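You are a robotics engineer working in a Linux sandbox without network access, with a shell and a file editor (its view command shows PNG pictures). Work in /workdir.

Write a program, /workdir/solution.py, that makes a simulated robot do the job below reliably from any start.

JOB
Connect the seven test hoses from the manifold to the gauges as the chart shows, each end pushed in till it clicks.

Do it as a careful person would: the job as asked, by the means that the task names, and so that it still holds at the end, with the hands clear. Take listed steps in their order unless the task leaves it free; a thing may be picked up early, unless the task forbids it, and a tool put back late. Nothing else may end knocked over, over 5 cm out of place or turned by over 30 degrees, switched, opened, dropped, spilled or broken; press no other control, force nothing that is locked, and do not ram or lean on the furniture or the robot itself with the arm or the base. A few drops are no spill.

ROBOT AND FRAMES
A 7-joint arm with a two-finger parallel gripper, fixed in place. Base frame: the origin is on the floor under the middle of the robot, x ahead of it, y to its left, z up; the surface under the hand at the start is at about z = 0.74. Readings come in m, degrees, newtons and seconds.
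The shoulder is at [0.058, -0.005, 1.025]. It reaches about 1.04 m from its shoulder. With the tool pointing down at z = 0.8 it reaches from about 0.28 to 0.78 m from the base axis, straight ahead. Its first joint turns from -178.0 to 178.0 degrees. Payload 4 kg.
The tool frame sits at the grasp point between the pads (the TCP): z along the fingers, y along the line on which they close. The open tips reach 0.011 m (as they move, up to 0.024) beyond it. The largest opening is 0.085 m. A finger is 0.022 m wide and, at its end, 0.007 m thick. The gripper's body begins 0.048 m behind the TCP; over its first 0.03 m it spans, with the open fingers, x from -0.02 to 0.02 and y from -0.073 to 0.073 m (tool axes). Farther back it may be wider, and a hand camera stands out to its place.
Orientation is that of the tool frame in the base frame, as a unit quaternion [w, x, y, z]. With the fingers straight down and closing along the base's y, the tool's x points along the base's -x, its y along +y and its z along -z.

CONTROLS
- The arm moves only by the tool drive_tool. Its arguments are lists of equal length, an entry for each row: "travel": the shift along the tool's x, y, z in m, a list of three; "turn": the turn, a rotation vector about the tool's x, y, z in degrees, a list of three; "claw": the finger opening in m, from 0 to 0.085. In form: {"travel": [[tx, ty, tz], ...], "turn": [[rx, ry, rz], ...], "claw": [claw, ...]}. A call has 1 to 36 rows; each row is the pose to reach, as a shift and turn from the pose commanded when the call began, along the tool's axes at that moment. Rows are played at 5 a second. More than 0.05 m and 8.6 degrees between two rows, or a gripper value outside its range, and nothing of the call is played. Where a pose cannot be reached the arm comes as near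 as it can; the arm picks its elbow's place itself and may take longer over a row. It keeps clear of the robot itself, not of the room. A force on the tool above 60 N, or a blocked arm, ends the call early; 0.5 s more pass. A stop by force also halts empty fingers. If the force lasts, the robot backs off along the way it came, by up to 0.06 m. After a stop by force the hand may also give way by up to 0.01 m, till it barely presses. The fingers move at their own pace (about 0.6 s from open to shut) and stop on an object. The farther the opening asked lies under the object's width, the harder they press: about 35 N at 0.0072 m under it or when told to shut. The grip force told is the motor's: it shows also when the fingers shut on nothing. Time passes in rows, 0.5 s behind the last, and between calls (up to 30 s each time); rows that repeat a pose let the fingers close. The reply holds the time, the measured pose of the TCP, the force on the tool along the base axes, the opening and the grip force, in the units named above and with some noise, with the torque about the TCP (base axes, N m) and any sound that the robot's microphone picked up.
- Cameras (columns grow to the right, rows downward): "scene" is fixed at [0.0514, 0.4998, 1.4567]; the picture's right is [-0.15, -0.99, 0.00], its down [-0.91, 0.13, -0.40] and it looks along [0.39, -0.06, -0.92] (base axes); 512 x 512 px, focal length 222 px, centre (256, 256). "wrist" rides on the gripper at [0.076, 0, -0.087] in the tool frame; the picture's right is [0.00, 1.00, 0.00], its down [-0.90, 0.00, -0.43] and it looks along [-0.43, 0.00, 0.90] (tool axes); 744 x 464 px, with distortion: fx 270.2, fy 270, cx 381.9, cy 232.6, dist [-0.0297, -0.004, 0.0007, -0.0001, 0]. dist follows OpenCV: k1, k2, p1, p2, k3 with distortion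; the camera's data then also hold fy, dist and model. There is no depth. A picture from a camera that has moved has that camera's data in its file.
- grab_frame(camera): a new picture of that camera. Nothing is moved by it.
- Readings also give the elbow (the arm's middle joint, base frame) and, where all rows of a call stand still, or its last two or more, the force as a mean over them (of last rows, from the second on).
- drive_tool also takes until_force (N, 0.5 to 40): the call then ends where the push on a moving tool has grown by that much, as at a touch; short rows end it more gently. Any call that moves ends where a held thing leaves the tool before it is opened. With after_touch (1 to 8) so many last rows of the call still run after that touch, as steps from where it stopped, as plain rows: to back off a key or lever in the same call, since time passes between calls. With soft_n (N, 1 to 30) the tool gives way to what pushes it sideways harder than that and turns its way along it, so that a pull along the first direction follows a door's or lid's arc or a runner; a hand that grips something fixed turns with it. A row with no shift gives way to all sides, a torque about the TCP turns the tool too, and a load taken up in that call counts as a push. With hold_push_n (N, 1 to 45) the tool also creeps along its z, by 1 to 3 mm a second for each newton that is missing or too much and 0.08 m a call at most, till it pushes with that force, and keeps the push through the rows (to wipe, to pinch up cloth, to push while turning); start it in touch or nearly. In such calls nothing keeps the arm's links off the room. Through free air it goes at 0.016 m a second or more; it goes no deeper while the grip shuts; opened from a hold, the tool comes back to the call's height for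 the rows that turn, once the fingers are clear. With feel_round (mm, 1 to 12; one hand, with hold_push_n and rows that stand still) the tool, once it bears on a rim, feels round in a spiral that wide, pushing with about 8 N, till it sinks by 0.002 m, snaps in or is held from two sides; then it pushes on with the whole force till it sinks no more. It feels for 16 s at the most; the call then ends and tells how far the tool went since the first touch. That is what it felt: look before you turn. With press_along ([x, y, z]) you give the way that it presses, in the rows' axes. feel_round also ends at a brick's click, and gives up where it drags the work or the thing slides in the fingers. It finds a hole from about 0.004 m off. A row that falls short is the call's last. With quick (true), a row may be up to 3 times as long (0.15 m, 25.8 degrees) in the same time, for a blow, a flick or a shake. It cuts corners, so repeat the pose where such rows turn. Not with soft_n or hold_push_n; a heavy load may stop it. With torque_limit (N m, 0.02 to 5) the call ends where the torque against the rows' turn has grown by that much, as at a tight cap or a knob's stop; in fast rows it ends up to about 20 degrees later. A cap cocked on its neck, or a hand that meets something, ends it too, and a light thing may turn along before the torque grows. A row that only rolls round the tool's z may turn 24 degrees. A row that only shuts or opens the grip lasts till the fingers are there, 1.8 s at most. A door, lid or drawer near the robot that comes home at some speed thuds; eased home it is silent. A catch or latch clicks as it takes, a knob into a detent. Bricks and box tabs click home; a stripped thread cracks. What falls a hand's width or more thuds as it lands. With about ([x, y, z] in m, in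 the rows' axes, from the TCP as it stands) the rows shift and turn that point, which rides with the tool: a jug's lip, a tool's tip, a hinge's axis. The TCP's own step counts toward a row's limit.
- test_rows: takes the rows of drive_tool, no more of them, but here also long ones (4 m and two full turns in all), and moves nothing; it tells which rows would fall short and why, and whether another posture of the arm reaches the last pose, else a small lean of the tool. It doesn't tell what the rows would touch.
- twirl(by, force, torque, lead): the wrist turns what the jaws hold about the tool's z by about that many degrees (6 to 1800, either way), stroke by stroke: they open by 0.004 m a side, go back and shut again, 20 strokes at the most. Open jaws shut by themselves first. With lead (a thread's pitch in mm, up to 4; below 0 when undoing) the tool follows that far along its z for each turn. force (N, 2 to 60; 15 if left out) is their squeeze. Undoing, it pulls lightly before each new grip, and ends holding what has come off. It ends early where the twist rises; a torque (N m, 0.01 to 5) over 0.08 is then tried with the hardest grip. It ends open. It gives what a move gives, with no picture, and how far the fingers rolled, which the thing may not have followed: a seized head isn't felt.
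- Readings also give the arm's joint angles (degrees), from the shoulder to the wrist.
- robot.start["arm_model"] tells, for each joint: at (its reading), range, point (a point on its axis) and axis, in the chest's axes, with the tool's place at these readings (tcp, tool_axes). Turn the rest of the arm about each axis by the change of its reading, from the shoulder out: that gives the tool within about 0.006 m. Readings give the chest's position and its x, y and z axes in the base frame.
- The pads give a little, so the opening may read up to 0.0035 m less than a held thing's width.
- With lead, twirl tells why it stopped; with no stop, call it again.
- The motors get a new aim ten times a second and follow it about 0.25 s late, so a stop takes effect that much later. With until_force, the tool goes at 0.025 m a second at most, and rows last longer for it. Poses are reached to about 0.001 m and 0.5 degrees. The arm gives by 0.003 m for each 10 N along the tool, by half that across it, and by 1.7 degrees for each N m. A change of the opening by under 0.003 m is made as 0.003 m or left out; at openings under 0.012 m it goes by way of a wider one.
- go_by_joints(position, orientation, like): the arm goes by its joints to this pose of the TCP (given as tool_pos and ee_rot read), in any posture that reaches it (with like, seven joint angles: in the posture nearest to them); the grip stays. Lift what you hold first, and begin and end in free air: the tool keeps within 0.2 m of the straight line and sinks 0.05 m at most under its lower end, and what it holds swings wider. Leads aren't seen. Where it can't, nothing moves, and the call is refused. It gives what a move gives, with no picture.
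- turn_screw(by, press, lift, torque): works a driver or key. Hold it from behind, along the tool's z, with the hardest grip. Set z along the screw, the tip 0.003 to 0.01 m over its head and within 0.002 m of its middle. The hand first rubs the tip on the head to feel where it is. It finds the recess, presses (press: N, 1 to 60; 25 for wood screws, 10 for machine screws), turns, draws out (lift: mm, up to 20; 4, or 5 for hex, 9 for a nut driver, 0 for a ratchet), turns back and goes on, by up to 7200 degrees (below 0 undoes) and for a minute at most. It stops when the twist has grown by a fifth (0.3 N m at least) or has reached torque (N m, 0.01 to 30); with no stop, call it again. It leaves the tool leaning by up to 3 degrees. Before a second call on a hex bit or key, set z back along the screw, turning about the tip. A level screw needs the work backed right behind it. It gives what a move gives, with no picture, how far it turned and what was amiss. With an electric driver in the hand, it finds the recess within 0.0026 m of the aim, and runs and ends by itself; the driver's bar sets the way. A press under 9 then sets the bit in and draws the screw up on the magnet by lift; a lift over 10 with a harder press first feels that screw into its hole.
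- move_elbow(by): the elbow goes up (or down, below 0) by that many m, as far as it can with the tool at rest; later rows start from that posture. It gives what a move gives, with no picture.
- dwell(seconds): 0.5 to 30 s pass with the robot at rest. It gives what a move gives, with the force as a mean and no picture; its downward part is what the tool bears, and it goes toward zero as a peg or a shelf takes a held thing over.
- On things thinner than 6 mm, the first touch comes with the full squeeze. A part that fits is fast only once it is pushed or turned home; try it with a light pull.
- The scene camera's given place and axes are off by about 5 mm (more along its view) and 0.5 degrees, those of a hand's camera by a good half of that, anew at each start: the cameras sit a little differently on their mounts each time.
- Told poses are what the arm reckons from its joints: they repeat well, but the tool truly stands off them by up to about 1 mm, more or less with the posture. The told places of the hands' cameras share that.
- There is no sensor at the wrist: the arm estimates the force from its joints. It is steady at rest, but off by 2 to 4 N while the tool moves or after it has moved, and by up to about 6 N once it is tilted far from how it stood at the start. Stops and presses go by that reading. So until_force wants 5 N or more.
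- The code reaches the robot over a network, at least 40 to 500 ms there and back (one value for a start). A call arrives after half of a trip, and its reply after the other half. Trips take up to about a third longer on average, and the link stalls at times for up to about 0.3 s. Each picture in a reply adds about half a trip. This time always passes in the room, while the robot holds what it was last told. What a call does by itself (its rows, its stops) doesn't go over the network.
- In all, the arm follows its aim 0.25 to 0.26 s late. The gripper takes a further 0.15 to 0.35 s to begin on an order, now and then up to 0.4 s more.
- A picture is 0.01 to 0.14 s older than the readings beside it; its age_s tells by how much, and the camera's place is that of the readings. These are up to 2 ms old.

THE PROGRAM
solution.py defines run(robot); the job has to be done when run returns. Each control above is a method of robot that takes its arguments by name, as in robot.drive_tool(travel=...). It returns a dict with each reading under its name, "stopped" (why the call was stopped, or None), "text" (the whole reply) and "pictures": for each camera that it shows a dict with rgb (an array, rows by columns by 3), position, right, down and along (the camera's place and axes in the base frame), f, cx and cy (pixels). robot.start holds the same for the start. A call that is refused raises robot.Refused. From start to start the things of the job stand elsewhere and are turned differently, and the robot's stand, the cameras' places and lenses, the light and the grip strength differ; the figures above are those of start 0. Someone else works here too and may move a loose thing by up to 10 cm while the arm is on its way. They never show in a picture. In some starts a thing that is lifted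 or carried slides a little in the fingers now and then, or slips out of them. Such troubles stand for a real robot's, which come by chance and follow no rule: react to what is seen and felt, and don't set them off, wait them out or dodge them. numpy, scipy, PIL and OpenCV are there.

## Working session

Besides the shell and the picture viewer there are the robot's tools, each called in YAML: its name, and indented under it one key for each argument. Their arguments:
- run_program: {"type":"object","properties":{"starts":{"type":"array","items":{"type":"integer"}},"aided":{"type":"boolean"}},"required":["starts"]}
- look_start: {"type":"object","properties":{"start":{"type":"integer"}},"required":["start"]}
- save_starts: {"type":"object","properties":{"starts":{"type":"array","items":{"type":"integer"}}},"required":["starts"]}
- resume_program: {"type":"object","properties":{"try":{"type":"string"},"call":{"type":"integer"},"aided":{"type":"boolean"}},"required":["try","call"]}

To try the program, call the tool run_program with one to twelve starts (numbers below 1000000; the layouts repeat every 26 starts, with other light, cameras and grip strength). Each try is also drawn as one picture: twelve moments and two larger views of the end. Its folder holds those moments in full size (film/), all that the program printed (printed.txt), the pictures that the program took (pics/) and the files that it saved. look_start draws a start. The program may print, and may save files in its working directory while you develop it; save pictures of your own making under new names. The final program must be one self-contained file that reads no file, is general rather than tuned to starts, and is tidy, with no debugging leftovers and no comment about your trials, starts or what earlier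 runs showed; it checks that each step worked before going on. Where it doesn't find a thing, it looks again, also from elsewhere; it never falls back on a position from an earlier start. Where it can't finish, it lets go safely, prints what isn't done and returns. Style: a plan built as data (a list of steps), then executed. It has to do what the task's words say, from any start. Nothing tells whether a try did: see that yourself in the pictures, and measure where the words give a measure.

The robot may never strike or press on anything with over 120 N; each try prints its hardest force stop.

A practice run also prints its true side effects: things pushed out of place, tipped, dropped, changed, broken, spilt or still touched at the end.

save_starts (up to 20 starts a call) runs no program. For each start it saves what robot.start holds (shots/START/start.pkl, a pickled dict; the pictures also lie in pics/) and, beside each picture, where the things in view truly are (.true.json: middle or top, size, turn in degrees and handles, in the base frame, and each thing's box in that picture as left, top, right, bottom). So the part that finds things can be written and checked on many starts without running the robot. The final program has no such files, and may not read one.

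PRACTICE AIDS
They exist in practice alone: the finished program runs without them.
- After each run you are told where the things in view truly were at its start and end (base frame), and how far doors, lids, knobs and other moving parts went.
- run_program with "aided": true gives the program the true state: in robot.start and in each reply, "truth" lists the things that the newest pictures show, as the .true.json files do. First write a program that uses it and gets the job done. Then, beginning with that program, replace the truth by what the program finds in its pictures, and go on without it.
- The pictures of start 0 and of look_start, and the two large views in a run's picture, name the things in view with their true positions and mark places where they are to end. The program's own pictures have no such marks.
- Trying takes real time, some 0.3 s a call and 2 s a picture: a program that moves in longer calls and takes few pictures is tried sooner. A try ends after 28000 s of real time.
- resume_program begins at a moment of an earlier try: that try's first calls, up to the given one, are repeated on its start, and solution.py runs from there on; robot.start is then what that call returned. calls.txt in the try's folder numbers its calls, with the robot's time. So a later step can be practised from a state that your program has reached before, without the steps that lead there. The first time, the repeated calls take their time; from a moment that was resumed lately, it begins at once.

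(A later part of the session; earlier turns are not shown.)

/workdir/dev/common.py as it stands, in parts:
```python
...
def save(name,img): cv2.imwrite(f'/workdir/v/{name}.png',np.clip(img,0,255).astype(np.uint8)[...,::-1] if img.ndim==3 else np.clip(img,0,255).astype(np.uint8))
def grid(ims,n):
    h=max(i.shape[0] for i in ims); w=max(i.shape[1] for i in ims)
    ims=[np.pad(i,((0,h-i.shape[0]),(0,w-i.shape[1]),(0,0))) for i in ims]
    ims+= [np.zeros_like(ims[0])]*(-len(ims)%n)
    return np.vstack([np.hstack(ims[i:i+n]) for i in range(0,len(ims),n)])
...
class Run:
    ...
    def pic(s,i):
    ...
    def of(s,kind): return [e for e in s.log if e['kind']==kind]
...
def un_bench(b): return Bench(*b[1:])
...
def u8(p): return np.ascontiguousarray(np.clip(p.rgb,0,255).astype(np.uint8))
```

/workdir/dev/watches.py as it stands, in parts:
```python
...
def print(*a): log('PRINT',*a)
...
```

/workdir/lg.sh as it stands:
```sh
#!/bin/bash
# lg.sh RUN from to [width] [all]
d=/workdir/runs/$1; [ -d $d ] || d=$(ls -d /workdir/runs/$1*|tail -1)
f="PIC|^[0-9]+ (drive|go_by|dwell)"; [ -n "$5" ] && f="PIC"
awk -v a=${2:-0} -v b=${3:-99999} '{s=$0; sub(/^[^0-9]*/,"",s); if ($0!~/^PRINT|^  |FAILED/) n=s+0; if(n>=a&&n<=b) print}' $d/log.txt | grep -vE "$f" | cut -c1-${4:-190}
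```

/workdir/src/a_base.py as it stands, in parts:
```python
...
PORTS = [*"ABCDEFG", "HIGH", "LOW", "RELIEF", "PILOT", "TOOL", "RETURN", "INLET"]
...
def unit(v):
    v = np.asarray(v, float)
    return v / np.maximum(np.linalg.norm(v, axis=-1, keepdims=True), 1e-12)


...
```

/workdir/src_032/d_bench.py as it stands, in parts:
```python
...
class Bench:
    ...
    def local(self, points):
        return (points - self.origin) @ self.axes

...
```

```bash
cd /workdir && export OMP_NUM_THREADS=1 OPENBLAS_NUM_THREADS=1 && ./lg.sh 034_start25 300 340 220; cat > dev/t_pp.py <<'E'
exec(open('/workdir/dev/common.py').read())
n,a,z,col=sys.argv[1:5]; R=Run(n); b=un_bench(R.of('state')[-1]['state']['bench'])
for m in R.of('move'):
    if int(a)<=m['call']<=int(z):
        T=[(b.local(np.array(p))*1000,t) for nm,p,t in m['truth'] if nm==col+' hose plug' and np.linalg.norm(p-m['pose'][0])<0.07]
        print(m['call'],(b.local(m['pose'][0])*1000).round(1),(np.array(m['F'])@b.axes).round(0),m['o'],*['%s t%s'%(p.round(1),t) for p,t in T])
E
python3 dev/t_pp.py 034_start25 333 376 yellow; grep -n "PIC" runs/034_start25/log.txt | awk -F'[: ]' '$2>315&&$2<425{printf $2" "}'; grep -n "PIC" runs/034_start19/log.txt | awk -F'[: ]' '$2>470&&$2<700{printf $2" "}'
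```

```text
< 306 fit_held 0.2s [-8.2  1.4 23.8] pitch 45.0 yaw 0.5 0.55 from [-7.6 -0.1 24.4] pitch 45.0 yaw 0.2 0.78 T(44.3 132.4 80.0) tilt 5 tool[-7.7  0.7 24.4] M(44.2 133.2 80.8)
< 306 port_shift 0.0s 0.4 -0.5 n6
< 330 fit_held 0.2s [-7.7 -0.2 24.9] pitch 54.2 yaw 1.4 0.61 from [-7.6 -0.1 24.4] pitch 45.0 yaw 0.2 0.78 T(45.3 128.4 79.0) tilt 3 tool[-8.3  0.  24.2] M(45.4 128.2 78.1)
< 330 port_shift 0.0s 0.3 0.0 n7
< 334 enter 0.6s depth 4.3 [-7.9 -0.2 25.2] pitch 54.2 yaw 1.4 0.61 T(43.3 131.4 63.0) tilt 3 tool[-7.3  0.3 23.8]
< 339 push 0.0s False depth 7.6 T(44.3 130.4 60.0) tilt 1
333 [ 19.5 130.9  73.9] [-1. -0.  4.] 0.0172 [ 43.3 131.4  66. ] t6
334 [ 19.7 131.   70.8] [-3. -2. 10.] 0.0172 [ 43.3 131.4  63. ] t3
335 [ 19.7 131.   71.3] [-3. -1.  5.] 0.0172 [ 43.3 131.4  64. ] t3
336 [ 19.7 130.9  70.9] [-3. -1.  9.] 0.0172 [ 43.3 130.4  63. ] t3
337 [ 20.1 130.5  68.2] [-2.  1. 11.] 0.0172 [ 44.3 130.4  61. ] t1
338 [ 20.2 130.6  67.4] [-3.  0. 15.] 0.0172 [ 44.3 130.4  60. ] t1
339 [ 20.5 130.9  67.6] [-1.  0.  4.] 0.0172 [ 44.3 130.4  60. ] t1
340 [ 20.5 130.9  67.6] [-1. -0.  4.] 0.0216 [ 43.3 130.4  60. ] t3
341 [ 37.4 130.6  97.6] [ 1. -1.  2.] 0.0216 [ 43.3 130.4  60. ] t3
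342 [ 37.9 130.6  97.7] [ 2. -2.  2.] 0.0088 [ 43.3 130.4  60. ] t3
343 [ 37.9 130.6  97.7] [ 2. -3.  2.] 0.0088 [ 43.3 130.4  60. ] t3
344 [ 37.8 130.5  97.7] [ 1. -4. 10.] 0.0088 [ 43.3 130.4  60. ] t3
345 [ 37.7 130.3  97.3] [ 1. -4. 18.] 0.0088 [ 43.3 130.4  60. ] t3
346 [ 37.4 130.5  96.8] [ 1. -5. 22.] 0.0088 [ 43.3 130.4  59. ] t3
347 [ 37.9 130.1  95.3] [ 1. -4. 23.] 0.0088 [ 43.3 130.4  59. ] t3
348 [ 37.6 130.2  95.2] [ 3. -5. 24.] 0.0088 [ 43.3 130.4  59. ] t4
349 [ 37.1 130.1  95.3] [ 5. -4. 24.] 0.0088 [ 43.3 130.4  59. ] t4
350 [ 36.6 130.   95.1] [ 6. -4. 23.] 0.0088 [ 42.3 130.4  59. ] t5
351 [ 35.9 130.   94.6] [ 7. -3. 25.] 0.0088 [ 42.3 130.4  59. ] t6
352 [ 36.1 130.2  94.6] [ 4. -4. 25.] 0.0088 [ 42.3 130.4  59. ] t6
353 [ 36.5 130.1  94.6] [ 0. -4. 25.] 0.0088 [ 42.3 130.4  59. ] t5
354 [ 38.1 130.2  94. ] [-1. -4. 24.] 0.0088 [ 43.3 130.4  59. ] t3
355 [ 39.3 130.2  93.7] [-2. -3. 23.] 0.0088 [ 43.3 130.4  59. ] t2
356 [ 39.  129.4  93.7] [-1. -1. 23.] 0.0088 [ 43.3 130.4  59. ] t2
357 [ 38.9 129.3  93.7] [-0. -1. 24.] 0.0088 [ 43.3 130.4  59. ] t2
358 [ 38.8 129.2  93.6] [ 1. -0. 24.] 0.0088 [ 43.3 130.4  59. ] t2
359 [ 38.4 129.1  92.3] [ 1.  2. 22.] 0.0088 [ 43.3 130.4  58. ] t3
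360 [ 38.2 129.2  92.3] [ 1.  2. 25.] 0.0088 [ 43.3 130.4  58. ] t3
361 [ 38.1 129.4  92.3] [ 1.  0. 25.] 0.0088 [ 43.3 130.4  58. ] t3
362 [ 38.2 129.7  92.2] [ 1. -2. 24.] 0.0088 [ 43.3 130.4  58. ] t3
363 [ 38.1 130.1  92.2] [ 1. -4. 25.] 0.0088 [ 43.3 130.4  58. ] t3
364 [ 38.1 130.6  91.9] [ 3. -5. 25.] 0.0088 [ 43.3 130.4  58. ] t4
365 [ 37.7 130.6  91.9] [ 6. -5. 24.] 0.0088 [ 43.3 130.4  58. ] t4
366 [ 37.  130.5  92. ] [10. -4. 24.] 0.0088 [ 43.3 130.4  58. ] t5
367 [ 36.7 130.4  92. ] [13. -3. 23.] 0.0088 [ 42.3 130.4  58. ] t5
368 [ 36.3 130.   91.7] [16. -2. 25.] 0.0088 [ 42.3 130.4  57. ] t5
369 [ 36.1 130.   91.7] [19. -1. 25.] 0.0088 [ 42.3 130.4  57. ] t6
370 [ 35.9 130.   91.6] [21. -0. 23.] 0.0088 [ 42.3 130.4  57. ] t6
371 [ 36.  130.   91.6] [24. -1. 25.] 0.0088 [ 42.3 130.4  57. ] t6
372 [ 35.8 130.   91.6] [26. -1. 25.] 0.0088 [ 42.3 130.4  57. ] t6
373 [ 35.7 129.9  91.6] [29.  0. 24.] 0.0088 [ 42.3 130.4  57. ] t6
374 [ 35.5 129.9  91.5] [31.  1. 24.] 0.0088 [ 42.3 130.4  57. ] t7
375 [ 37.9 130.4  92.6] [ 1. -1.  7.] 0.0088 [ 43.3 130.4  58. ] t4
376 [ 38.1 130.3  91.4] [ 0. -1.  4.] 0.0224 [ 43.3 130.4  59. ] t3
330 477 573 575 577 589 691 693 695 
```

```bash
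cd /workdir && export OMP_NUM_THREADS=1 OPENBLAS_NUM_THREADS=1 && cat > /tmp/a.py <<'E'
exec(open('/workdir/dev/common.py').read())
ims=[]
for a in sys.argv[1:]:
    n,c=a.split(':'); R=Run('034_start'+n); p=R.pic(int(c)); im=u8(p)[60:440,200:560][::-1,::-1].copy(); im=cv2.resize(im,None,fx=1.4,fy=1.4,interpolation=cv2.INTER_CUBIC); cv2.putText(im,a,(3,15),0,0.5,(255,0,255),2); ims.append(im)
save('m',grid(ims,3))
E
cp /tmp/a.py dev/v_c.py; python3 dev/v_c.py 25:306 25:330 19:477 19:589; python3 dev/t_pp.py 034_start25 304 332 yellow
```

```text
304 [-37.7 131.3  92. ] [-0. -2.  3.] 0.0172 [-15.7 131.1  80. ] t5
305 [ 22.1 131.8  92.2] [-2. -1.  2.] 0.0172 [ 44.3 132.4  80. ] t5
307 [ 22.2 129.4  85.2] [-2. -2.  2.] 0.0172 [ 44.3 129.4  73. ] t5
308 [ 22.2 129.5  85.6] [-1. -2.  2.] 0.0172 [ 44.3 129.4  74. ] t5
309 [ 22.6 129.   78.5] [-2. -1.  4.] 0.0172 [ 45.3 128.4  67. ] t5
310 [ 23.4 129.1  80. ] [-3. -1.  3.] 0.0172 [ 45.3 128.4  68. ] t5
311 [ 24.  128.9  78.6] [-3. -2.  3.] 0.0172 [ 46.3 128.4  67. ] t5
312 [ 21.2 128.9  80. ] [-2. -3.  3.] 0.0172 [ 43.3 128.4  68. ] t5
313 [ 20.9 128.9  78.7] [-1. -3.  4.] 0.0172 [ 43.3 128.4  67. ] t5
314 [ 25.  128.5  79.5] [-2. -3.  2.] 0.0172 [ 47.3 128.4  68. ] t5
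315 [ 24.8 128.4  78.9] [-2. -3.  2.] 0.0172 [ 47.3 128.4  67. ] t5
316 [ 19.7 128.5  79.2] [-2. -2.  1.] 0.0172 [ 42.3 128.4  68. ] t5
317 [ 19.8 128.4  78.7] [-2. -2.  3.] 0.0172 [ 42.3 128.4  67. ] t5
318 [ 22.6 128.9  79.6] [-3. -3.  2.] 0.0172 [ 45.3 128.4  68. ] t5
319 [ 22.4 128.8  78.7] [-3. -3.  3.] 0.0172 [ 44.3 128.4  67. ] t5
320 [ 21.2 128.8  79.5] [-4. -2.  2.] 0.0172 [ 43.3 128.4  68. ] t5
321 [ 20.8 129.7  78.8] [-4. -2.  3.] 0.0172 [ 43.3 129.4  67. ] t5
322 [ 23.2 128.1  80. ] [-2. -2.  1.] 0.0172 [ 45.3 128.4  68. ] t5
323 [ 23.  128.1  78.7] [-3. -2.  1.] 0.0172 [ 45.3 128.4  67. ] t5
324 [ 23.8 128.9  79.9] [-2. -1.  1.] 0.0172 [ 46.3 128.4  68. ] t6
325 [ 23.3 129.9  77.8] [-1. -2.  2.] 0.0172 [ 45.3 130.4  66. ] t3
326 [ 21.4 127.3  79. ] [-0. -0.  2.] 0.0172 [ 43.3 127.4  67. ] t3
327 [ 21.2 127.4  78.6] [-1. -0.  3.] 0.0172 [ 43.3 127.4  67. ] t3
328 [ 21.7 127.   84.5] [-2. -2.  2.] 0.0172 [ 44.3 127.4  73. ] t3
329 [ 22.4 128.5  90.7] [-1. -2.  2.] 0.0172 [ 45.3 128.4  79. ] t3
331 [ 19.9 130.9  83. ] [-1. -3.  2.] 0.0172 [ 44.3 131.4  75. ] t6
332 [ 19.9 130.9  83. ] [-1. -2.  2.] 0.0172 [ 44.3 131.4  75. ] t6
```

View /workdir/v/m.png

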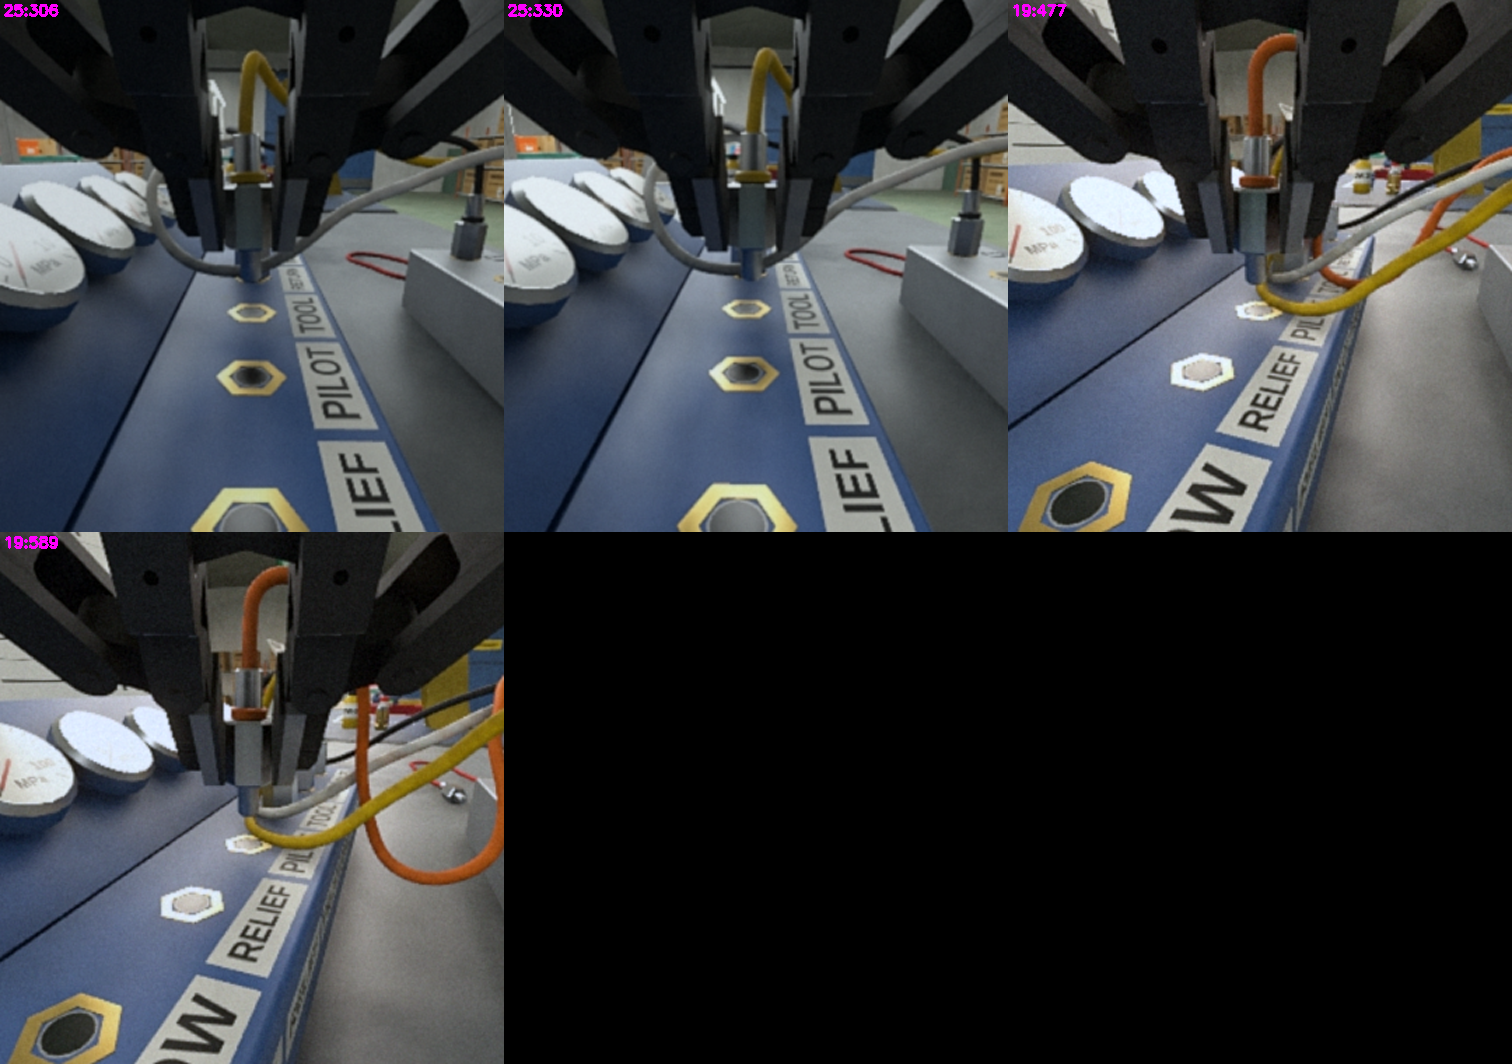

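```bash
cd /workdir && export OMP_NUM_THREADS=1 OPENBLAS_NUM_THREADS=1 && cat > dev/t_arch.py <<'E'
exec(open('/workdir/dev/common.py').read())
rows=[]
for n in sys.argv[1:]:
    R=Run(n); b=un_bench(R.of('state')[-1]['state']['bench']); S=[e for e in R.of('state') if e['at']=='leave' and e['state']['colour']]
    M=R.of('move'); done=set(); first={}
    az=lambda v: np.degrees(np.arctan2(*(np.array(v)@b.axes)[1::-1]))
    for e in S:
        s=e['state']; c=s['colour']; an=[p for p,o in s['seated'].items() if o==c]
        if len(an)==1 and s['held'][0][0]<0.005: pass
        if len(an)==1: first[c]=(an[0],az(e['args'][0]),s['curl']); done.discard(c); continue
        if c in done or c not in first: continue
        done.add(c); P=b.local(b.ports[an]); mid=P.mean(0); d=unit(P[1]-P[0])*np.sign((P[1]-P[0])[1]); nrm=np.array([d[1],-d[0],0])
        T=[(m['call'],b.local(np.array(p))) for m in M if m['call']>e['call']+2 for nm,p,t in m['truth'] if nm==c+' test hose']
        off=lambda q:'%4.0f z%3.0f'%((q-mid)@nrm*1000,q[2]*1000)
        print(n[-7:],c[:3],PORTS[first[c][0]][:4].ljust(4),'lean %4.0f curl %4.1f'%first[c][1:],'| lean2 %4.0f curl %4.1f'%(az(e['args'][0]),s['curl']),'|',*[off(T[k][1]) for k in (0,min(40,len(T)-1),-1)] if T else '')
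E
python3 dev/t_arch.py 034_start{1,3,4,6,7,10,13,16,17,19,24,25} | sort -k2,2 -s
```

```text
_start1 bla G    lean  -50 curl  1.0 | lean2  180 curl  0.1 |  -36 z 88  -32 z 78  -30 z 75
_start3 bla G    lean  -50 curl  1.0 | lean2  180 curl  0.4 |
_start4 bla G    lean  -50 curl  0.7 | lean2   -0 curl  1.0 |
_start6 bla G    lean  -50 curl  1.0 | lean2 -160 curl -0.8 |   36 z132   41 z121   39 z130
_start7 bla G    lean  -60 curl -0.5 | lean2 -150 curl  1.0 |  -40 z 76  -41 z 76  -41 z 75
start10 bla G    lean  -50 curl -0.7 | lean2 -150 curl  1.0 |
start13 bla G    lean  -50 curl  1.0 | lean2 -180 curl  1.0 |
start16 bla G    lean  -50 curl  1.0 | lean2  180 curl  1.0 |   28 z 78   28 z 77   33 z 73
start17 bla G    lean -120 curl  0.9 | lean2 -150 curl  0.4 |
start17 bla G    lean -120 curl -1.0 | lean2   10 curl  1.0 |
start19 bla G    lean  -50 curl  1.0 | lean2 -150 curl  1.0 |
start24 bla G    lean -130 curl -1.0 | lean2 -170 curl -1.0 |
start25 bla RETU lean  180 curl -1.0 | lean2  -40 curl  1.0 |   54 z109   54 z103   56 z122
_start1 blu B    lean -100 curl  1.0 | lean2 -160 curl -1.0 |   55 z111   55 z111   56 z105
_start3 blu B    lean -110 curl  1.0 | lean2 -170 curl -1.0 |   43 z104   43 z105   43 z105
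_start4 blu B    lean -100 curl  1.0 | lean2 -160 curl -1.0 |   56 z108   56 z108   56 z108
_start6 blu B    lean  -80 curl -1.0 | lean2 -140 curl  1.0 |   38 z 93   38 z 93   38 z 93
_start7 blu B    lean -110 curl -1.0 | lean2 -170 curl -1.0 |   37 z129   37 z129   37 z129
start10 blu B    lean -100 curl -1.0 | lean2 -170 curl -1.0 |   35 z129   35 z129   35 z129
start13 blu B    lean -110 curl -1.0 | lean2 -160 curl -1.0 |   43 z123   43 z123   43 z123
start16 blu B    lean  -80 curl -1.0 | lean2 -160 curl -1.0 |  -16 z 89  -12 z 84  -12 z 84
start17 blu B    lean -120 curl -0.7 | lean2 -120 curl -1.0 |   31 z142   30 z143   30 z143
start24 blu B    lean -120 curl -1.0 | lean2 -140 curl -0.5 |  -28 z 82  -27 z 80  -27 z 80
start25 blu HIGH lean  170 curl -1.0 | lean2 -120 curl -0.2 |   43 z135   43 z135   43 z135
_start1 gre D    lean -120 curl -1.0 | lean2 -160 curl -0.4 |    8 z120   16 z119   -1 z116
_start3 gre D    lean -130 curl -0.5 | lean2  180 curl -0.1 |  -14 z 81   -0 z 67   -7 z 70
_start4 gre D    lean -120 curl -1.0 | lean2 -160 curl -1.0 |  -26 z103  -26 z109  -26 z100
_start6 gre D    lean -120 curl  0.9 | lean2 -150 curl -1.0 |   49 z120   49 z119   49 z119
_start7 gre D    lean -120 curl -1.0 | lean2 -170 curl  1.0 |   42 z109   42 z109   42 z109
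start10 gre D    lean -120 curl -1.0 | lean2 -170 curl  0.1 |  -22 z 82  -17 z 79  -18 z 82
start13 gre D    lean -120 curl -0.9 | lean2 -180 curl -1.0 |   -7 z101  -12 z 95  -17 z 97
start16 gre D    lean -120 curl -1.0 | lean2 -160 curl -0.2 |   30 z112   30 z112   31 z103
start17 gre D    lean  -90 curl  1.0 | lean2 -130 curl -1.0 |   53 z110   52 z111   54 z105
start19 gre D    lean -120 curl -1.0 | lean2 -150 curl  0.4 |    1 z 71    1 z 70    1 z 70
start24 gre D    lean -120 curl -0.7 | lean2 -150 curl -1.0 |  -23 z110  -22 z108  -19 z107
start25 gre D    lean -130 curl -1.0 | lean2  180 curl  0.7 |  -12 z 88  -12 z 88  -12 z 88
_start1 ora F    lean -130 curl -1.0 | lean2 -170 curl  1.0 |  -29 z138  -27 z138  -37 z127
_start3 ora F    lean  -60 curl  1.0 | lean2  180 curl  0.7 |   46 z117   46 z117   46 z117
_start4 ora F    lean  -50 curl -1.0 | lean2  180 curl -1.0 |  -41 z114  -40 z114  -44 z100
_start6 ora F    lean -120 curl  1.0 | lean2 -160 curl -1.0 |   40 z128   40 z128   42 z126
_start7 ora F    lean  -80 curl -1.0 | lean2 -150 curl -1.0 |  -44 z112  -44 z112  -45 z109
start10 ora F    lean -120 curl -1.0 | lean2  180 curl -1.0 |  -39 z106  -40 z106  -38 z 99
start13 ora F    lean  -60 curl -1.0 | lean2 -180 curl  0.9 |  -38 z 89  -39 z 89  -53 z 93
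start16 ora F    lean -140 curl  1.0 | lean2  180 curl -1.0 |   -4 z149   -3 z149  -28 z107
start19 ora F    lean -120 curl -0.0 | lean2 -160 curl  1.0 |    4 z103    7 z101    6 z102
start24 ora F    lean -100 curl -0.7 | lean2 -160 curl -1.0 |   19 z109   20 z108   20 z107
start25 ora F    lean  -30 curl  1.0 | lean2 -150 curl -1.0 |   -9 z 94   -9 z 94    4 z 91
_start1 red A    lean  -90 curl  1.0 | lean2 -170 curl  1.0 |  -23 z106  -23 z106   -2 z 78
_start3 red A    lean -100 curl  1.0 | lean2  180 curl -0.2 |   48 z103   48 z103   49 z 99
_start4 red A    lean  180 curl -1.0 | lean2 -170 curl  0.1 |   39 z 82   39 z 81   38 z 82
_start6 red A    lean -140 curl  1.0 | lean2 -150 curl -0.7 |  -14 z 79  -14 z 79  -13 z 80
_start7 red A    lean -110 curl  1.0 | lean2  180 curl -0.2 |   46 z 97   46 z 97   47 z 98
start10 red A    lean  -90 curl  1.0 | lean2  180 curl  0.1 |   38 z 79   38 z 79   39 z 79
start13 red A    lean -110 curl  1.0 | lean2 -180 curl -0.2 |   44 z118   44 z118   46 z109
start16 red A    lean  180 curl -1.0 | lean2 -170 curl  0.2 |   16 z 64   16 z 64   16 z 65
start17 red A    lean -130 curl  1.0 | lean2 -130 curl -1.0 |   53 z103   53 z103   52 z 98
start19 red A    lean  -90 curl  1.0 | lean2 -150 curl -0.6 |   36 z 79   36 z 79   37 z 78
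start24 red A    lean -140 curl  0.4 | lean2 -150 curl -1.0 |   55 z105   55 z105   55 z 99
start25 red A    lean -110 curl  1.0 | lean2  170 curl  0.2 |   43 z 87   42 z 83   46 z 92
_start1 whi E    lean  170 curl  1.0 | lean2  -30 curl -0.5 |  -26 z142  -26 z142   34 z 65
_start3 whi E    lean -140 curl -1.0 | lean2  -30 curl  1.0 |  -48 z111  -49 z110  -55 z103
_start4 whi E    lean -130 curl -1.0 | lean2  -30 curl  1.0 |  -51 z112  -52 z111  -52 z111
_start6 whi E    lean  -40 curl  1.0 | lean2  -30 curl  0.3 |   30 z122   31 z120   35 z109
_start7 whi E    lean  -40 curl  1.0 | lean2  -30 curl  0.4 |   20 z136   20 z135  -27 z126
start10 whi E    lean -150 curl  1.0 | lean2  -30 curl -0.3 |  -47 z116  -46 z116  -51 z 93
start13 whi E    lean -140 curl -1.0 | lean2  -30 curl -0.9 |  -40 z127  -41 z126  -35 z103
start16 whi E    lean -140 curl -1.0 | lean2  -30 curl  0.9 |  -14 z 70  -14 z 70   42 z 76
start17 whi E    lean  -20 curl  1.0 | lean2  -30 curl  1.0 |   24 z 81   23 z 81    7 z 51
start19 whi E    lean  180 curl -1.0 | lean2  -30 curl  1.0 |  -43 z 87  -43 z 87  -41 z 79
start24 whi E    lean -140 curl -1.0 | lean2  -30 curl  1.0 |  -45 z105  -46 z104  -38 z107
start25 whi E    lean -150 curl -1.0 | lean2  -30 curl  1.0 |  -50 z 90  -49 z 86  -46 z 75
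_start1 yel C    lean -110 curl  1.0 | lean2  170 curl  1.0 |   45 z103   45 z104   47 z 98
_start3 yel C    lean -120 curl  1.0 | lean2 -150 curl  0.9 |   12 z 93   14 z 92   15 z 91
_start4 yel C    lean -130 curl -1.0 | lean2  -30 curl  1.0 |  -44 z 90  -44 z 90  -42 z 78
_start6 yel C    lean -120 curl  1.0 | lean2 -160 curl -0.1 |  -11 z134  -11 z134  -14 z133
_start7 yel C    lean -120 curl  0.5 | lean2  170 curl -1.0 |   49 z 91   49 z 91   50 z 92
start10 yel TOOL lean -130 curl -1.0 | lean2  170 curl  1.0 |   50 z 99   48 z 98   47 z 95
start13 yel C    lean -120 curl  1.0 | lean2  170 curl  1.0 |   46 z101   47 z101   49 z 99
start16 yel C    lean -110 curl  1.0 | lean2 -150 curl -1.0 |   50 z 90   49 z 90   46 z 90
start17 yel C    lean -140 curl  0.2 | lean2 -150 curl -1.0 |   42 z104   42 z103   41 z 81
start19 yel C    lean  -30 curl  1.0 | lean2 -150 curl -0.7 |   -8 z 76   -7 z 77   -4 z 76
start24 yel C    lean  -70 curl  1.0 | lean2 -160 curl -0.8 |   44 z105   43 z105   44 z102
start25 yel C    lean -130 curl  0.9 | lean2  170 curl -1.0 |   46 z100   46 z100   46 z 99
```

```bash
cd /workdir && export OMP_NUM_THREADS=1 OPENBLAS_NUM_THREADS=1 && ./lg.sh 034_start19 677 890 200 | grep -v "carry\|holds_well\|recover"; python3 dev/t_tr.py 19:678:690
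```

```text
< 677 push 0.1s False depth 10.2 
< 677 seat SETBACK the plug did not click in port PILOT
PRINT plug in both ends of the orange hose: the plug did not click in port PILOT
< 678 resting_place 0.7s (276.7 -71.8 7.5) az4 el0 s1.00
< 693 free_ends 1.4s 1.25 sn0.67 (253.5 -47.0 7.2) az9 el-2 s0.81 || 1.26 sn0.67 (253.6 -47.0 7.2) az9 el-2 s0.81 || 0.00 sn0.56 
< 693 locate 1.8s orange 2 pics r2.15 (253.6 -47.0 7.2) az9 el-2 s0.81 
< 693 plug_grasp 0.1s cost 3.6 (253.6 -47.0 7.5) az9 el0 s0.81 tilt 56 roll 0 depth 0.0 claw 28 flip 1
< 693 hose_grasp 2.3s cost 0.6 (192.0 69.5 68.2) az-8 el-46 s0.00 tilt 0 roll 0 depth 14.0 claw 45 flip 1 along 0.156
< 698 pick 0.1s o 0.0044 curl 1.0 [-7.9  1.   5.5] pitch 89.9 yaw -0.4 0.00 
< 698 combing_line 0.2s (69.3 -77.3 25.9)(-156.3 -65.9 25.9)
< 712 free_ends 2.1s 0.00 sn0.63  || 0.00 sn0.58 
< 716 free_ends 2.1s 0.00 sn0.52  || 0.00 sn0.46 
< 720 free_ends 3.5s 1.08 sn0.61 (70.2 -8.5 49.7) az78 el-2 s0.69 || 0.00 sn0.53 
< 720 locate 15.6s orange 6 pics r1.92 (70.2 -8.5 49.7) az78 el-2 s0.69 
< 720 plug_grasp 0.0s cost inf (70.2 -8.5 49.7) az78 el-2 s0.69 tilt 56 roll 0 depth 0.0 claw 28 flip 1
< 720 hose_grasp 3.2s cost 1.0 (-31.4 -50.3 135.5) az93 el24 s0.00 tilt -20 roll 0 depth 6.0 claw 45 flip 1 along 0.174
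< 725 pick 0.1s o 0.0044 curl 1.0 [-8.3  0.  13.3] pitch 109.9 yaw -0.1 0.00 
< 725 combing_line 0.2s (110.7 -77.3 25.9)(336.3 -66.1 25.9)
< 737 free_ends 2.0s 0.96 sn0.63 (89.5 -103.7 25.2) az-162 el-68 s0.55 || 0.00 sn0.59  || 0.93 sn0.53 (90.3 -93.6 19.6) az83 el-42 s0.53
< 741 free_ends 2.6s 1.12 sn0.68 (104.6 -14.7 50.6) az48 el1 s0.70 || 0.91 sn0.56 (97.6 -93.8 21.8) az64 el-31 s0.52 || 0.87 sn0.54 (90.8 -93.5 17.8) az-56 el-34 s0.48
< 741 locate 5.3s orange 4 pics r2.06 (104.6 -14.7 50.6) az48 el1 s0.70 
< 741 plug_grasp 0.1s cost inf (104.6 -14.7 50.6) az48 el1 s0.70 tilt 56 roll 0 depth 0.0 claw 28 flip 1
< 741 hose_grasp 2.9s cost 1.0 (92.8 -150.3 46.0) az-48 el-32 s0.00 tilt 40 roll 0 depth 6.0 claw 45 flip 1 along 0.192
< 746 pick 0.1s o 0.0044 curl -1.0 [-2.3  0.4 13.9] pitch 49.6 yaw 0.1 0.00 
< 746 combing_line 0.2s (189.7 46.4 25.9)(285.4 163.8 25.9)
< 758 free_ends 1.6s 0.78 sn0.56 (46.8 -70.6 11.9) az67 el-3 s0.43
< 764 free_ends 1.8s 0.30 sn0.42 (381.2 -48.2 12.3) az0 el42 s0.13
< 768 free_ends 2.9s 0.00 sn0.60 
< 772 free_ends 3.5s 0.00 sn0.48  || 0.00 sn0.43 
< 772 locate 11.2s orange 6 pics r0.97  
< 772 plug_grasp 0.0s none
< 772 hose_grasp 1.2s cost 0.6 (221.1 -63.4 83.5) az30 el64 s0.00 tilt 0 roll 0 depth 14.0 claw 45 flip -1 along 0.192
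< 778 pick 0.1s o 0.0041 curl 1.0 [-7.  -0.8  5.6] pitch -90.2 yaw -0.0 0.00 
< 778 combing_line 0.2s (167.7 -77.8 25.9)(336.3 -66.1 25.9)
PRINT plug in both ends of the orange hose: no plug of the orange hose can be taken
< 792 free_ends 2.0s 1.16 sn0.60 (112.0 -6.8 49.7) az75 el-7 s0.78 || 0.00 sn0.54 
< 792 locate 2.4s orange 2 pics r1.97 (112.0 -6.8 49.7) az75 el-7 s0.78 
< 792 plug_grasp 0.1s cost inf (112.0 -6.8 49.7) az75 el-7 s0.78 tilt 56 roll 0 depth 0.0 claw 28 flip 1
< 792 hose_grasp 3.3s cost 0.4 (177.3 -96.0 79.1) az158 el-20 s0.00 tilt 0 roll 0 depth 14.0 claw 45 flip 1 along 0.228
< 798 pick SETBACK the fingers did not get hold of the orange hose
PRINT plug in both ends of the orange hose: the fingers did not get hold of the orange hose
< 804 free_ends 2.1s 0.34 sn0.47 (249.9 -117.0 18.9) az-178 el35 s0.15 || 0.82 sn0.59 (151.8 -84.6 21.9) az173 el-48 s0.45
< 808 free_ends 2.1s 0.00 sn0.67  || 0.78 sn0.49 (148.7 -83.9 26.3) az170 el-37 s0.45
< 812 free_ends 2.6s 0.00 sn0.70 
< 816 free_ends 4.4s 0.00 sn0.55 
< 816 locate 12.5s orange 6 pics r1.09  
< 816 plug_grasp 0.0s none
< 816 hose_grasp 1.0s cost 0.3 (161.6 -102.1 61.2) az-24 el19 s0.00 tilt 0 roll 0 depth 14.0 claw 45 flip 1 along 0.156
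< 822 pick 0.1s o 0.0044 curl -1.0 [-5.   1.1  5.5] pitch 90.0 yaw -0.3 0.00 
< 822 combing_line 0.2s (110.7 -77.3 25.9)(336.3 -66.1 25.9)
< 834 free_ends 2.0s 0.00 sn0.51  || 1.09 sn0.48 (63.4 -54.8 6.7) az111 el1 s0.72 || 0.89 sn0.48 (81.0 -50.7 8.1) az85 el-7 s0.53
< 834 locate 5.6s orange 2 pics r1.68 (63.4 -54.8 6.7) az111 el1 s0.72 
< 834 plug_grasp 0.1s cost 1.1 (63.4 -54.8 7.5) az111 el0 s0.72 tilt 45 roll 0 depth 0.0 claw 28 flip 1
< 841 pick 0.4s o 0.0163 curl 1.0 [-5.6 -0.5 20.1] pitch 45.2 yaw 0.3 0.84 
< 841 lean_toward 0.1s PILOT lean -160
< 850 fit_held 0.3s [-5.3 -0.2 20.4] pitch 45.2 yaw 0.2 0.55 from [-5.6 -0.5 20.1] pitch 45.2 yaw 0.3 0.84  M(-0.6 129.7 77.9)
< 850 port_shift 0.0s -0.0 0.1 n8
< 854 enter 0.3s depth 3.9 [-5.3 -0.1 20.4] pitch 45.2 yaw 0.2 0.55 
< 866 push 0.1s False depth 6.6 
--- 19:678:690
678 d (-7 128 128) F(-0 3 0) o9.2  | resting_place (276.7 -71.8 7.5) az4 el0 s1.00 | carry (0 131 200) (32 85 275) (90 -20 295) (165 -72 260) (239 -80 160)
679 d (-14 112 228) F(-1 2 3) o9.2 ora~(33 76 147)
680 d (4 61 287) F(-1 2 -1) o8.8 ora~(38 57 182)
681 d (52 -22 301) F(-1 3 -0) o8.8 ora~(74 25 202)
682 d (127 -74 265) F(-3 2 0) o8.8 ora~(123 1 189)
683 d (201 -81 166) F(-1 2 3) o8.8 ora~(168 2 128)
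684 d (239 -74 43) F(1 3 1) o8.8 ora~(178 9 64)
685 d (238 -73 24) F(0 3 3) o8.8  | *
686 d (239 -73 24) F(1 2 2) o24.0 
687 d (238 -74 84) F(-3 2 0) o24.0 ora~(169 21 55)
688 d (238 -73 84) F(-3 2 0) o29.6 
689 d (239 -73 130) F(-1 0 1) o29.9  | recover 
690 g (189 -141 163) F(0 1 2) o29.9 
```

```bash
cd /workdir && export OMP_NUM_THREADS=1 OPENBLAS_NUM_THREADS=1 && ./lg.sh 034_start3 66 130 200 | grep -v "carry\|holds_well\|recover";  ./lg.sh 034_start3 335 490 200 | grep -v "carry\|holds_well\|recover"
```

```text
!69 drive 172.0 3 q [71, 35, -4, 126, 80, 43, 25] (38.4 -6.3 91.8) F [5.05, -1.91, 10.33] o 0.0092 42.4  ['heard: snap'] 
< 70 push 0.0s True depth 12.8 T(45.3 -0.3 55.0) tilt 1
===== 74 t=181 plug in both ends of the white hose
< 78 free_ends 2.0s 0.00 sn0.63  || 1.09 sn0.51 (201.6 -35.7 9.4) az-56 el-10 s0.69 || 0.00 sn0.64 
< 78 locate 2.5s white 2 pics r1.71 (201.6 -35.7 9.4) az-56 el-10 s0.69 T(202.2 -37.2 9.0) tilt 81 T(45.3 -0.3 55.0) tilt 1
< 78 plug_grasp 0.1s cost 5.5 (201.6 -35.7 9.4) az-56 el-10 s0.69 tilt 35 roll 0 depth 0.0 claw 28 flip 1
< 78 hose_grasp 1.2s cost 0.7 (163.5 69.0 80.8) az129 el-39 s0.00 tilt 0 roll 0 depth 14.0 claw 45 flip 1 along 0.174
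< 83 pick SETBACK the fingers did not get hold of the white hose
PRINT plug in both ends of the white hose: the fingers did not get hold of the white hose
< 89 free_ends 2.2s 0.00 sn0.62  || 1.08 sn0.59 (201.5 -36.2 9.3) az-57 el-9 s0.66 || 0.89 sn0.57 (166.1 10.6 16.0) az-73 el-27 s0.50
< 89 locate 2.7s white 2 pics r1.84 (201.5 -36.2 9.3) az-57 el-9 s0.66 T(202.2 -37.2 9.0) tilt 81 T(45.3 -0.3 55.0) tilt 1
< 89 plug_grasp 0.1s cost 4.5 (201.5 -36.2 9.3) az-57 el-9 s0.66 tilt 35 roll 0 depth 0.0 claw 23 flip 1
< 89 hose_grasp 1.0s cost 0.5 (140.5 79.7 27.8) az-66 el-9 s0.00 tilt 0 roll 0 depth 14.0 claw 45 flip 1 along 0.228
!94 drive 228.7 2 q [32, 42, 1, 101, -12, 29, -131] (143.8 73.3 31.8) F [1.33, -1.12, 1.11] o 0.0129 0.1 stopped in row 2: the held thing left the tool; the commanded pose is now the measured one  
< 94 pick SETBACK the hand was stopped
PRINT plug in both ends of the white hose: the hand was stopped
< 100 free_ends 2.1s 0.62 sn0.46 (35.1 83.5 26.9) az56 el-11 s0.38 || 1.09 sn0.54 (202.0 -36.6 8.9) az-57 el-8 s0.68 || 0.89 sn0.53 (165.9 11.6 16.4) az-74 el-25 s0.52
< 100 locate 2.7s white 2 pics r1.76 (202.0 -36.6 8.9) az-57 el-8 s0.68 T(202.9 -37.9 9.0) tilt 81 T(45.3 -0.3 55.0) tilt 1
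< 100 plug_grasp 0.1s cost 4.4 (202.0 -36.6 8.9) az-57 el-8 s0.68 tilt 35 roll 0 depth 0.0 claw 23 flip 1
< 100 hose_grasp 1.0s cost 0.5 (148.4 63.3 25.6) az-64 el-4 s0.00 tilt 0 roll 0 depth 14.0 claw 45 flip 1 along 0.24600000000000002
< 105 pick 0.0s o 0.0031 curl 1.0 [-7.5  0.1  4.9] pitch 90.3 yaw 0.1 0.00 
< 105 combing_line 0.2s (135.1 -63.2 25.9)(284.5 -87.4 25.9)
< 117 free_ends 1.8s 0.00 sn0.53  || 1.09 sn0.51 (196.9 -53.7 7.8) az-75 el-6 s0.70 || 0.75 sn0.38 (171.7 8.7 8.7) az119 el-11 s0.49
< 117 locate 2.4s white 2 pics r1.71 (196.9 -53.7 7.8) az-75 el-6 s0.70 T(197.3 -54.9 9.0) tilt 85 T(46.0 -1.0 55.0) tilt 1
< 117 plug_grasp 0.1s cost 1.2 (196.9 -53.7 7.8) az-75 el-6 s0.70 tilt 35 roll 0 depth -1.2 claw 28 flip 1
< 122 pick 0.4s o 0.0173 curl 1.0 [-6.8  1.1 21. ] pitch 54.8 yaw 0.3 0.71 T(198.7 -54.9 9.0) tilt 85 tool[-5.4 -0.4 20.4]
< 122 lean_toward 0.1s INLET lean -30
< 336 fit_held 0.2s [-6.2 -0.6 21.7] pitch 33.5 yaw 0.7 0.69 from [-6.3  0.2 21.6] pitch 33.9 yaw 0.2 0.85 T(-44.5 0.5 79.0) tilt 1 tool[-6.5 -0.9 21.6] M(-44.9 0.4 78.8)
< 336 port_shift 0.0s -0.0 0.2 n5
< 339 enter 0.3s depth 3.1 [-6.2 -0.4 21.7] pitch 33.5 yaw 0.7 0.69 T(-44.5 -1.0 65.0) tilt 1 tool[-6.5 -0.3 20.5]
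< 344 push 0.0s False depth 7.2 T(-44.5 -1.0 60.0) tilt 1
!355 drive 839.2 3 q [92, 35, 10, 130, 91, 32, 22] (-50.0 -9.4 91.6) F [4.33, -0.7, 10.45] o 0.0088 42.9  ['heard: snap'] 
< 356 push 0.0s True depth 13.0 T(-43.8 -0.3 55.0) tilt 1
===== 360 t=849 plug in both ends of the yellow hose
< 364 free_ends 1.8s 0.00 sn0.59  || 1.33 sn0.69 (-201.6 82.4 12.3) az-176 el-17 s0.88 || 0.00 sn0.62 
< 364 locate 2.1s yellow 2 pics r2.26 (-201.6 82.4 12.3) az-176 el-17 s0.88 T(-200.7 81.9 11.0) tilt 74 T(-43.8 -0.3 55.0) tilt 1
< 364 plug_grasp 0.1s cost 4.3 (-201.6 82.4 12.3) az-176 el-17 s0.88 tilt 45 roll -16 depth -1.2 claw 23 flip 1
< 364 hose_grasp 1.4s cost 0.5 (-50.3 130.0 56.7) az-174 el7 s0.00 tilt 0 roll 0 depth 6.0 claw 45 flip 1 along 0.192
< 369 pick 0.1s o 0.0031 curl -1.0 [-4.8  0.1 12.7] pitch 89.9 yaw 0.1 0.00 
< 369 combing_line 0.2s (45.1 -63.2 25.9)(194.5 -87.4 25.9)
< 382 free_ends 1.6s 1.24 sn0.67 (34.0 -12.7 49.2) az127 el7 s0.81 || 0.00 sn0.42  || 0.00 sn0.60 
< 382 locate 2.0s yellow 2 pics r2.16 (34.0 -12.7 49.2) az127 el7 s0.81 T(34.7 -13.8 51.0) tilt 101 T(-43.1 -1.0 56.0) tilt 3
< 382 plug_grasp 0.0s cost inf (34.0 -12.7 49.2) az127 el7 s0.81 tilt 56 roll 0 depth 0.0 claw 28 flip 1
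< 382 hose_grasp 2.6s cost 1.1 (47.1 -74.1 55.4) az-65 el-16 s0.00 tilt 20 roll 0 depth 6.0 claw 45 flip 1 along 0.138
< 387 pick 0.1s o 0.0044 curl 0.3 [-4.3  0.3 12.8] pitch 70.0 yaw -0.3 0.00 
< 387 combing_line 0.2s (-11.3 -72.5 25.9)(194.5 -87.4 25.9)
< 399 free_ends 1.2s 1.20 sn0.67 (20.9 39.3 44.4) az102 el-13 s0.77 || 0.00 sn0.64 
< 399 locate 1.6s yellow 2 pics r2.10 (20.9 39.3 44.4) az102 el-13 s0.77 T(20.6 40.0 43.0) tilt 77 T(-43.1 -1.0 57.0) tilt 2
< 399 plug_grasp 0.2s cost 2.4 (20.9 39.3 44.4) az102 el-13 s0.77 tilt 0 roll 0 depth 0.0 claw 28 flip 1
< 405 pick 0.3s o 0.0153 curl -1.0 [-6.7  0.4 21.1] pitch 90.0 yaw -0.2 0.86 T(19.9 39.3 43.0) tilt 77 tool[-7.7  0.  21.5]
< 406 resting_place 0.7s (-284.7 12.8 7.5) az152 el0 s1.00
< 419 free_ends 2.2s 0.45 sn0.49 (62.1 -82.4 15.4) az82 el-1 s0.24 || 1.19 sn0.48 (-186.0 -18.8 7.5) az133 el-4 s0.82 || 0.90 sn0.46 (-87.5 -96.5 13.1) az-30 el-25 s0.57
< 419 locate 4.5s yellow 2 pics r1.79 (-186.0 -18.8 7.5) az133 el-4 s0.82 T(-186.0 -19.2 8.0) tilt 88 T(-44.5 -1.0 57.0) tilt 1
< 419 plug_grasp 0.0s cost inf (-186.0 -18.8 7.5) az133 el0 s0.82 tilt 56 roll 0 depth 0.0 claw 28 flip 1
< 419 hose_grasp 0.6s cost 0.8 (-128.8 -71.2 20.0) az147 el-12 s0.00 tilt 0 roll 0 depth 14.0 claw 45 flip -1 along 0.28200000000000003
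< 424 pick 0.1s o 0.0027 curl -1.0 [-6.2  0.2  5.3] pitch -89.6 yaw -0.2 0.00 
< 424 combing_line 0.2s (-218.8 46.7 25.9)(-300.0 0.2 25.9)
PRINT plug in both ends of the yellow hose: no plug of the yellow hose can be taken
< 438 free_ends 1.4s 1.13 sn0.61 (-278.6 -3.1 11.4) az153 el-15 s0.76 || 1.19 sn0.62 (-277.8 -2.3 12.6) az151 el-16 s0.77
< 438 locate 3.1s yellow 2 pics r2.02 (-277.8 -2.3 12.6) az151 el-16 s0.77 T(-277.9 -3.6 11.0) tilt 71 T(-45.2 -0.3 57.0) tilt 3
< 438 plug_grasp 0.2s cost 4.5 (-277.8 -2.3 12.6) az151 el-16 s0.77 tilt 56 roll 16 depth -1.2 claw 28 flip 1
< 438 hose_grasp 2.9s cost 0.6 (-184.3 -48.5 59.1) az152 el-11 s0.00 tilt 0 roll 0 depth 14.0 claw 45 flip 1 along 0.24600000000000002
< 443 pick 0.1s o 0.0041 curl 1.0 [-6.1 -0.1  5.4] pitch 90.0 yaw -0.1 0.00 
< 443 combing_line 0.2s (-135.1 63.2 25.9)(-284.5 87.4 25.9)
< 455 free_ends 1.7s 0.00 sn0.60  || 1.11 sn0.38 (-180.7 45.0 7.5) az94 el-3 s0.81
< 455 locate 2.1s yellow 2 pics r1.58 (-180.7 45.0 7.5) az94 el-3 s0.81 T(-179.6 43.7 7.0) tilt 90 T(-45.2 -0.3 57.0) tilt 3
< 455 plug_grasp 0.1s cost 2.4 (-180.7 45.0 7.5) az94 el0 s0.81 tilt 0 roll 0 depth 0.0 claw 28 flip 1
< 461 pick 0.4s o 0.0173 curl 1.0 [-6.4  0.2 20.5] pitch 90.0 yaw 0.1 0.85 T(-181.0 43.7 8.0) tilt 90 tool[-7.6 -0.3 21.1]
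< 462 resting_place 0.7s (-276.8 62.3 7.5) az165 el0 s1.00
< 475 free_ends 1.9s 0.00 sn0.55  || 1.15 sn0.56 (-249.4 45.0 12.6) az140 el-17 s0.76 || 0.82 sn0.49 (-149.6 -60.6 21.8) az-124 el-51 s0.43
< 475 locate 2.3s yellow 2 pics r1.89 (-249.4 45.0 12.6) az140 el-17 s0.76 T(-248.8 43.8 11.0) tilt 71 T(-45.2 -0.3 57.0) tilt 1
< 475 plug_grasp 0.2s cost 1.5 (-249.4 45.0 12.6) az140 el-17 s0.76 tilt 35 roll -8 depth 0.0 claw 28 flip 1
< 481 pick 0.4s o 0.0173 curl 0.9 [-5.   0.1 21.6] pitch 55.1 yaw 0.2 0.76 T(-249.6 43.1 11.0) tilt 71 tool[-7.3 -0.1 23. ]
< 481 lean_toward 0.1s TOOL lean -150
< 490 fit_held 0.3s [-5.6 -0.5 21.3] pitch 54.7 yaw 2.4 0.60 from [-5.   0.1 21.6] pitch 55.1 yaw 0.2 0.76 T(46.1 131.9 79.0) tilt 4 tool[-7.  -0.5 23.2] M(44.1 130.7 78.9)
< 490 port_shift 0.0s -0.2 0.3 n6
```

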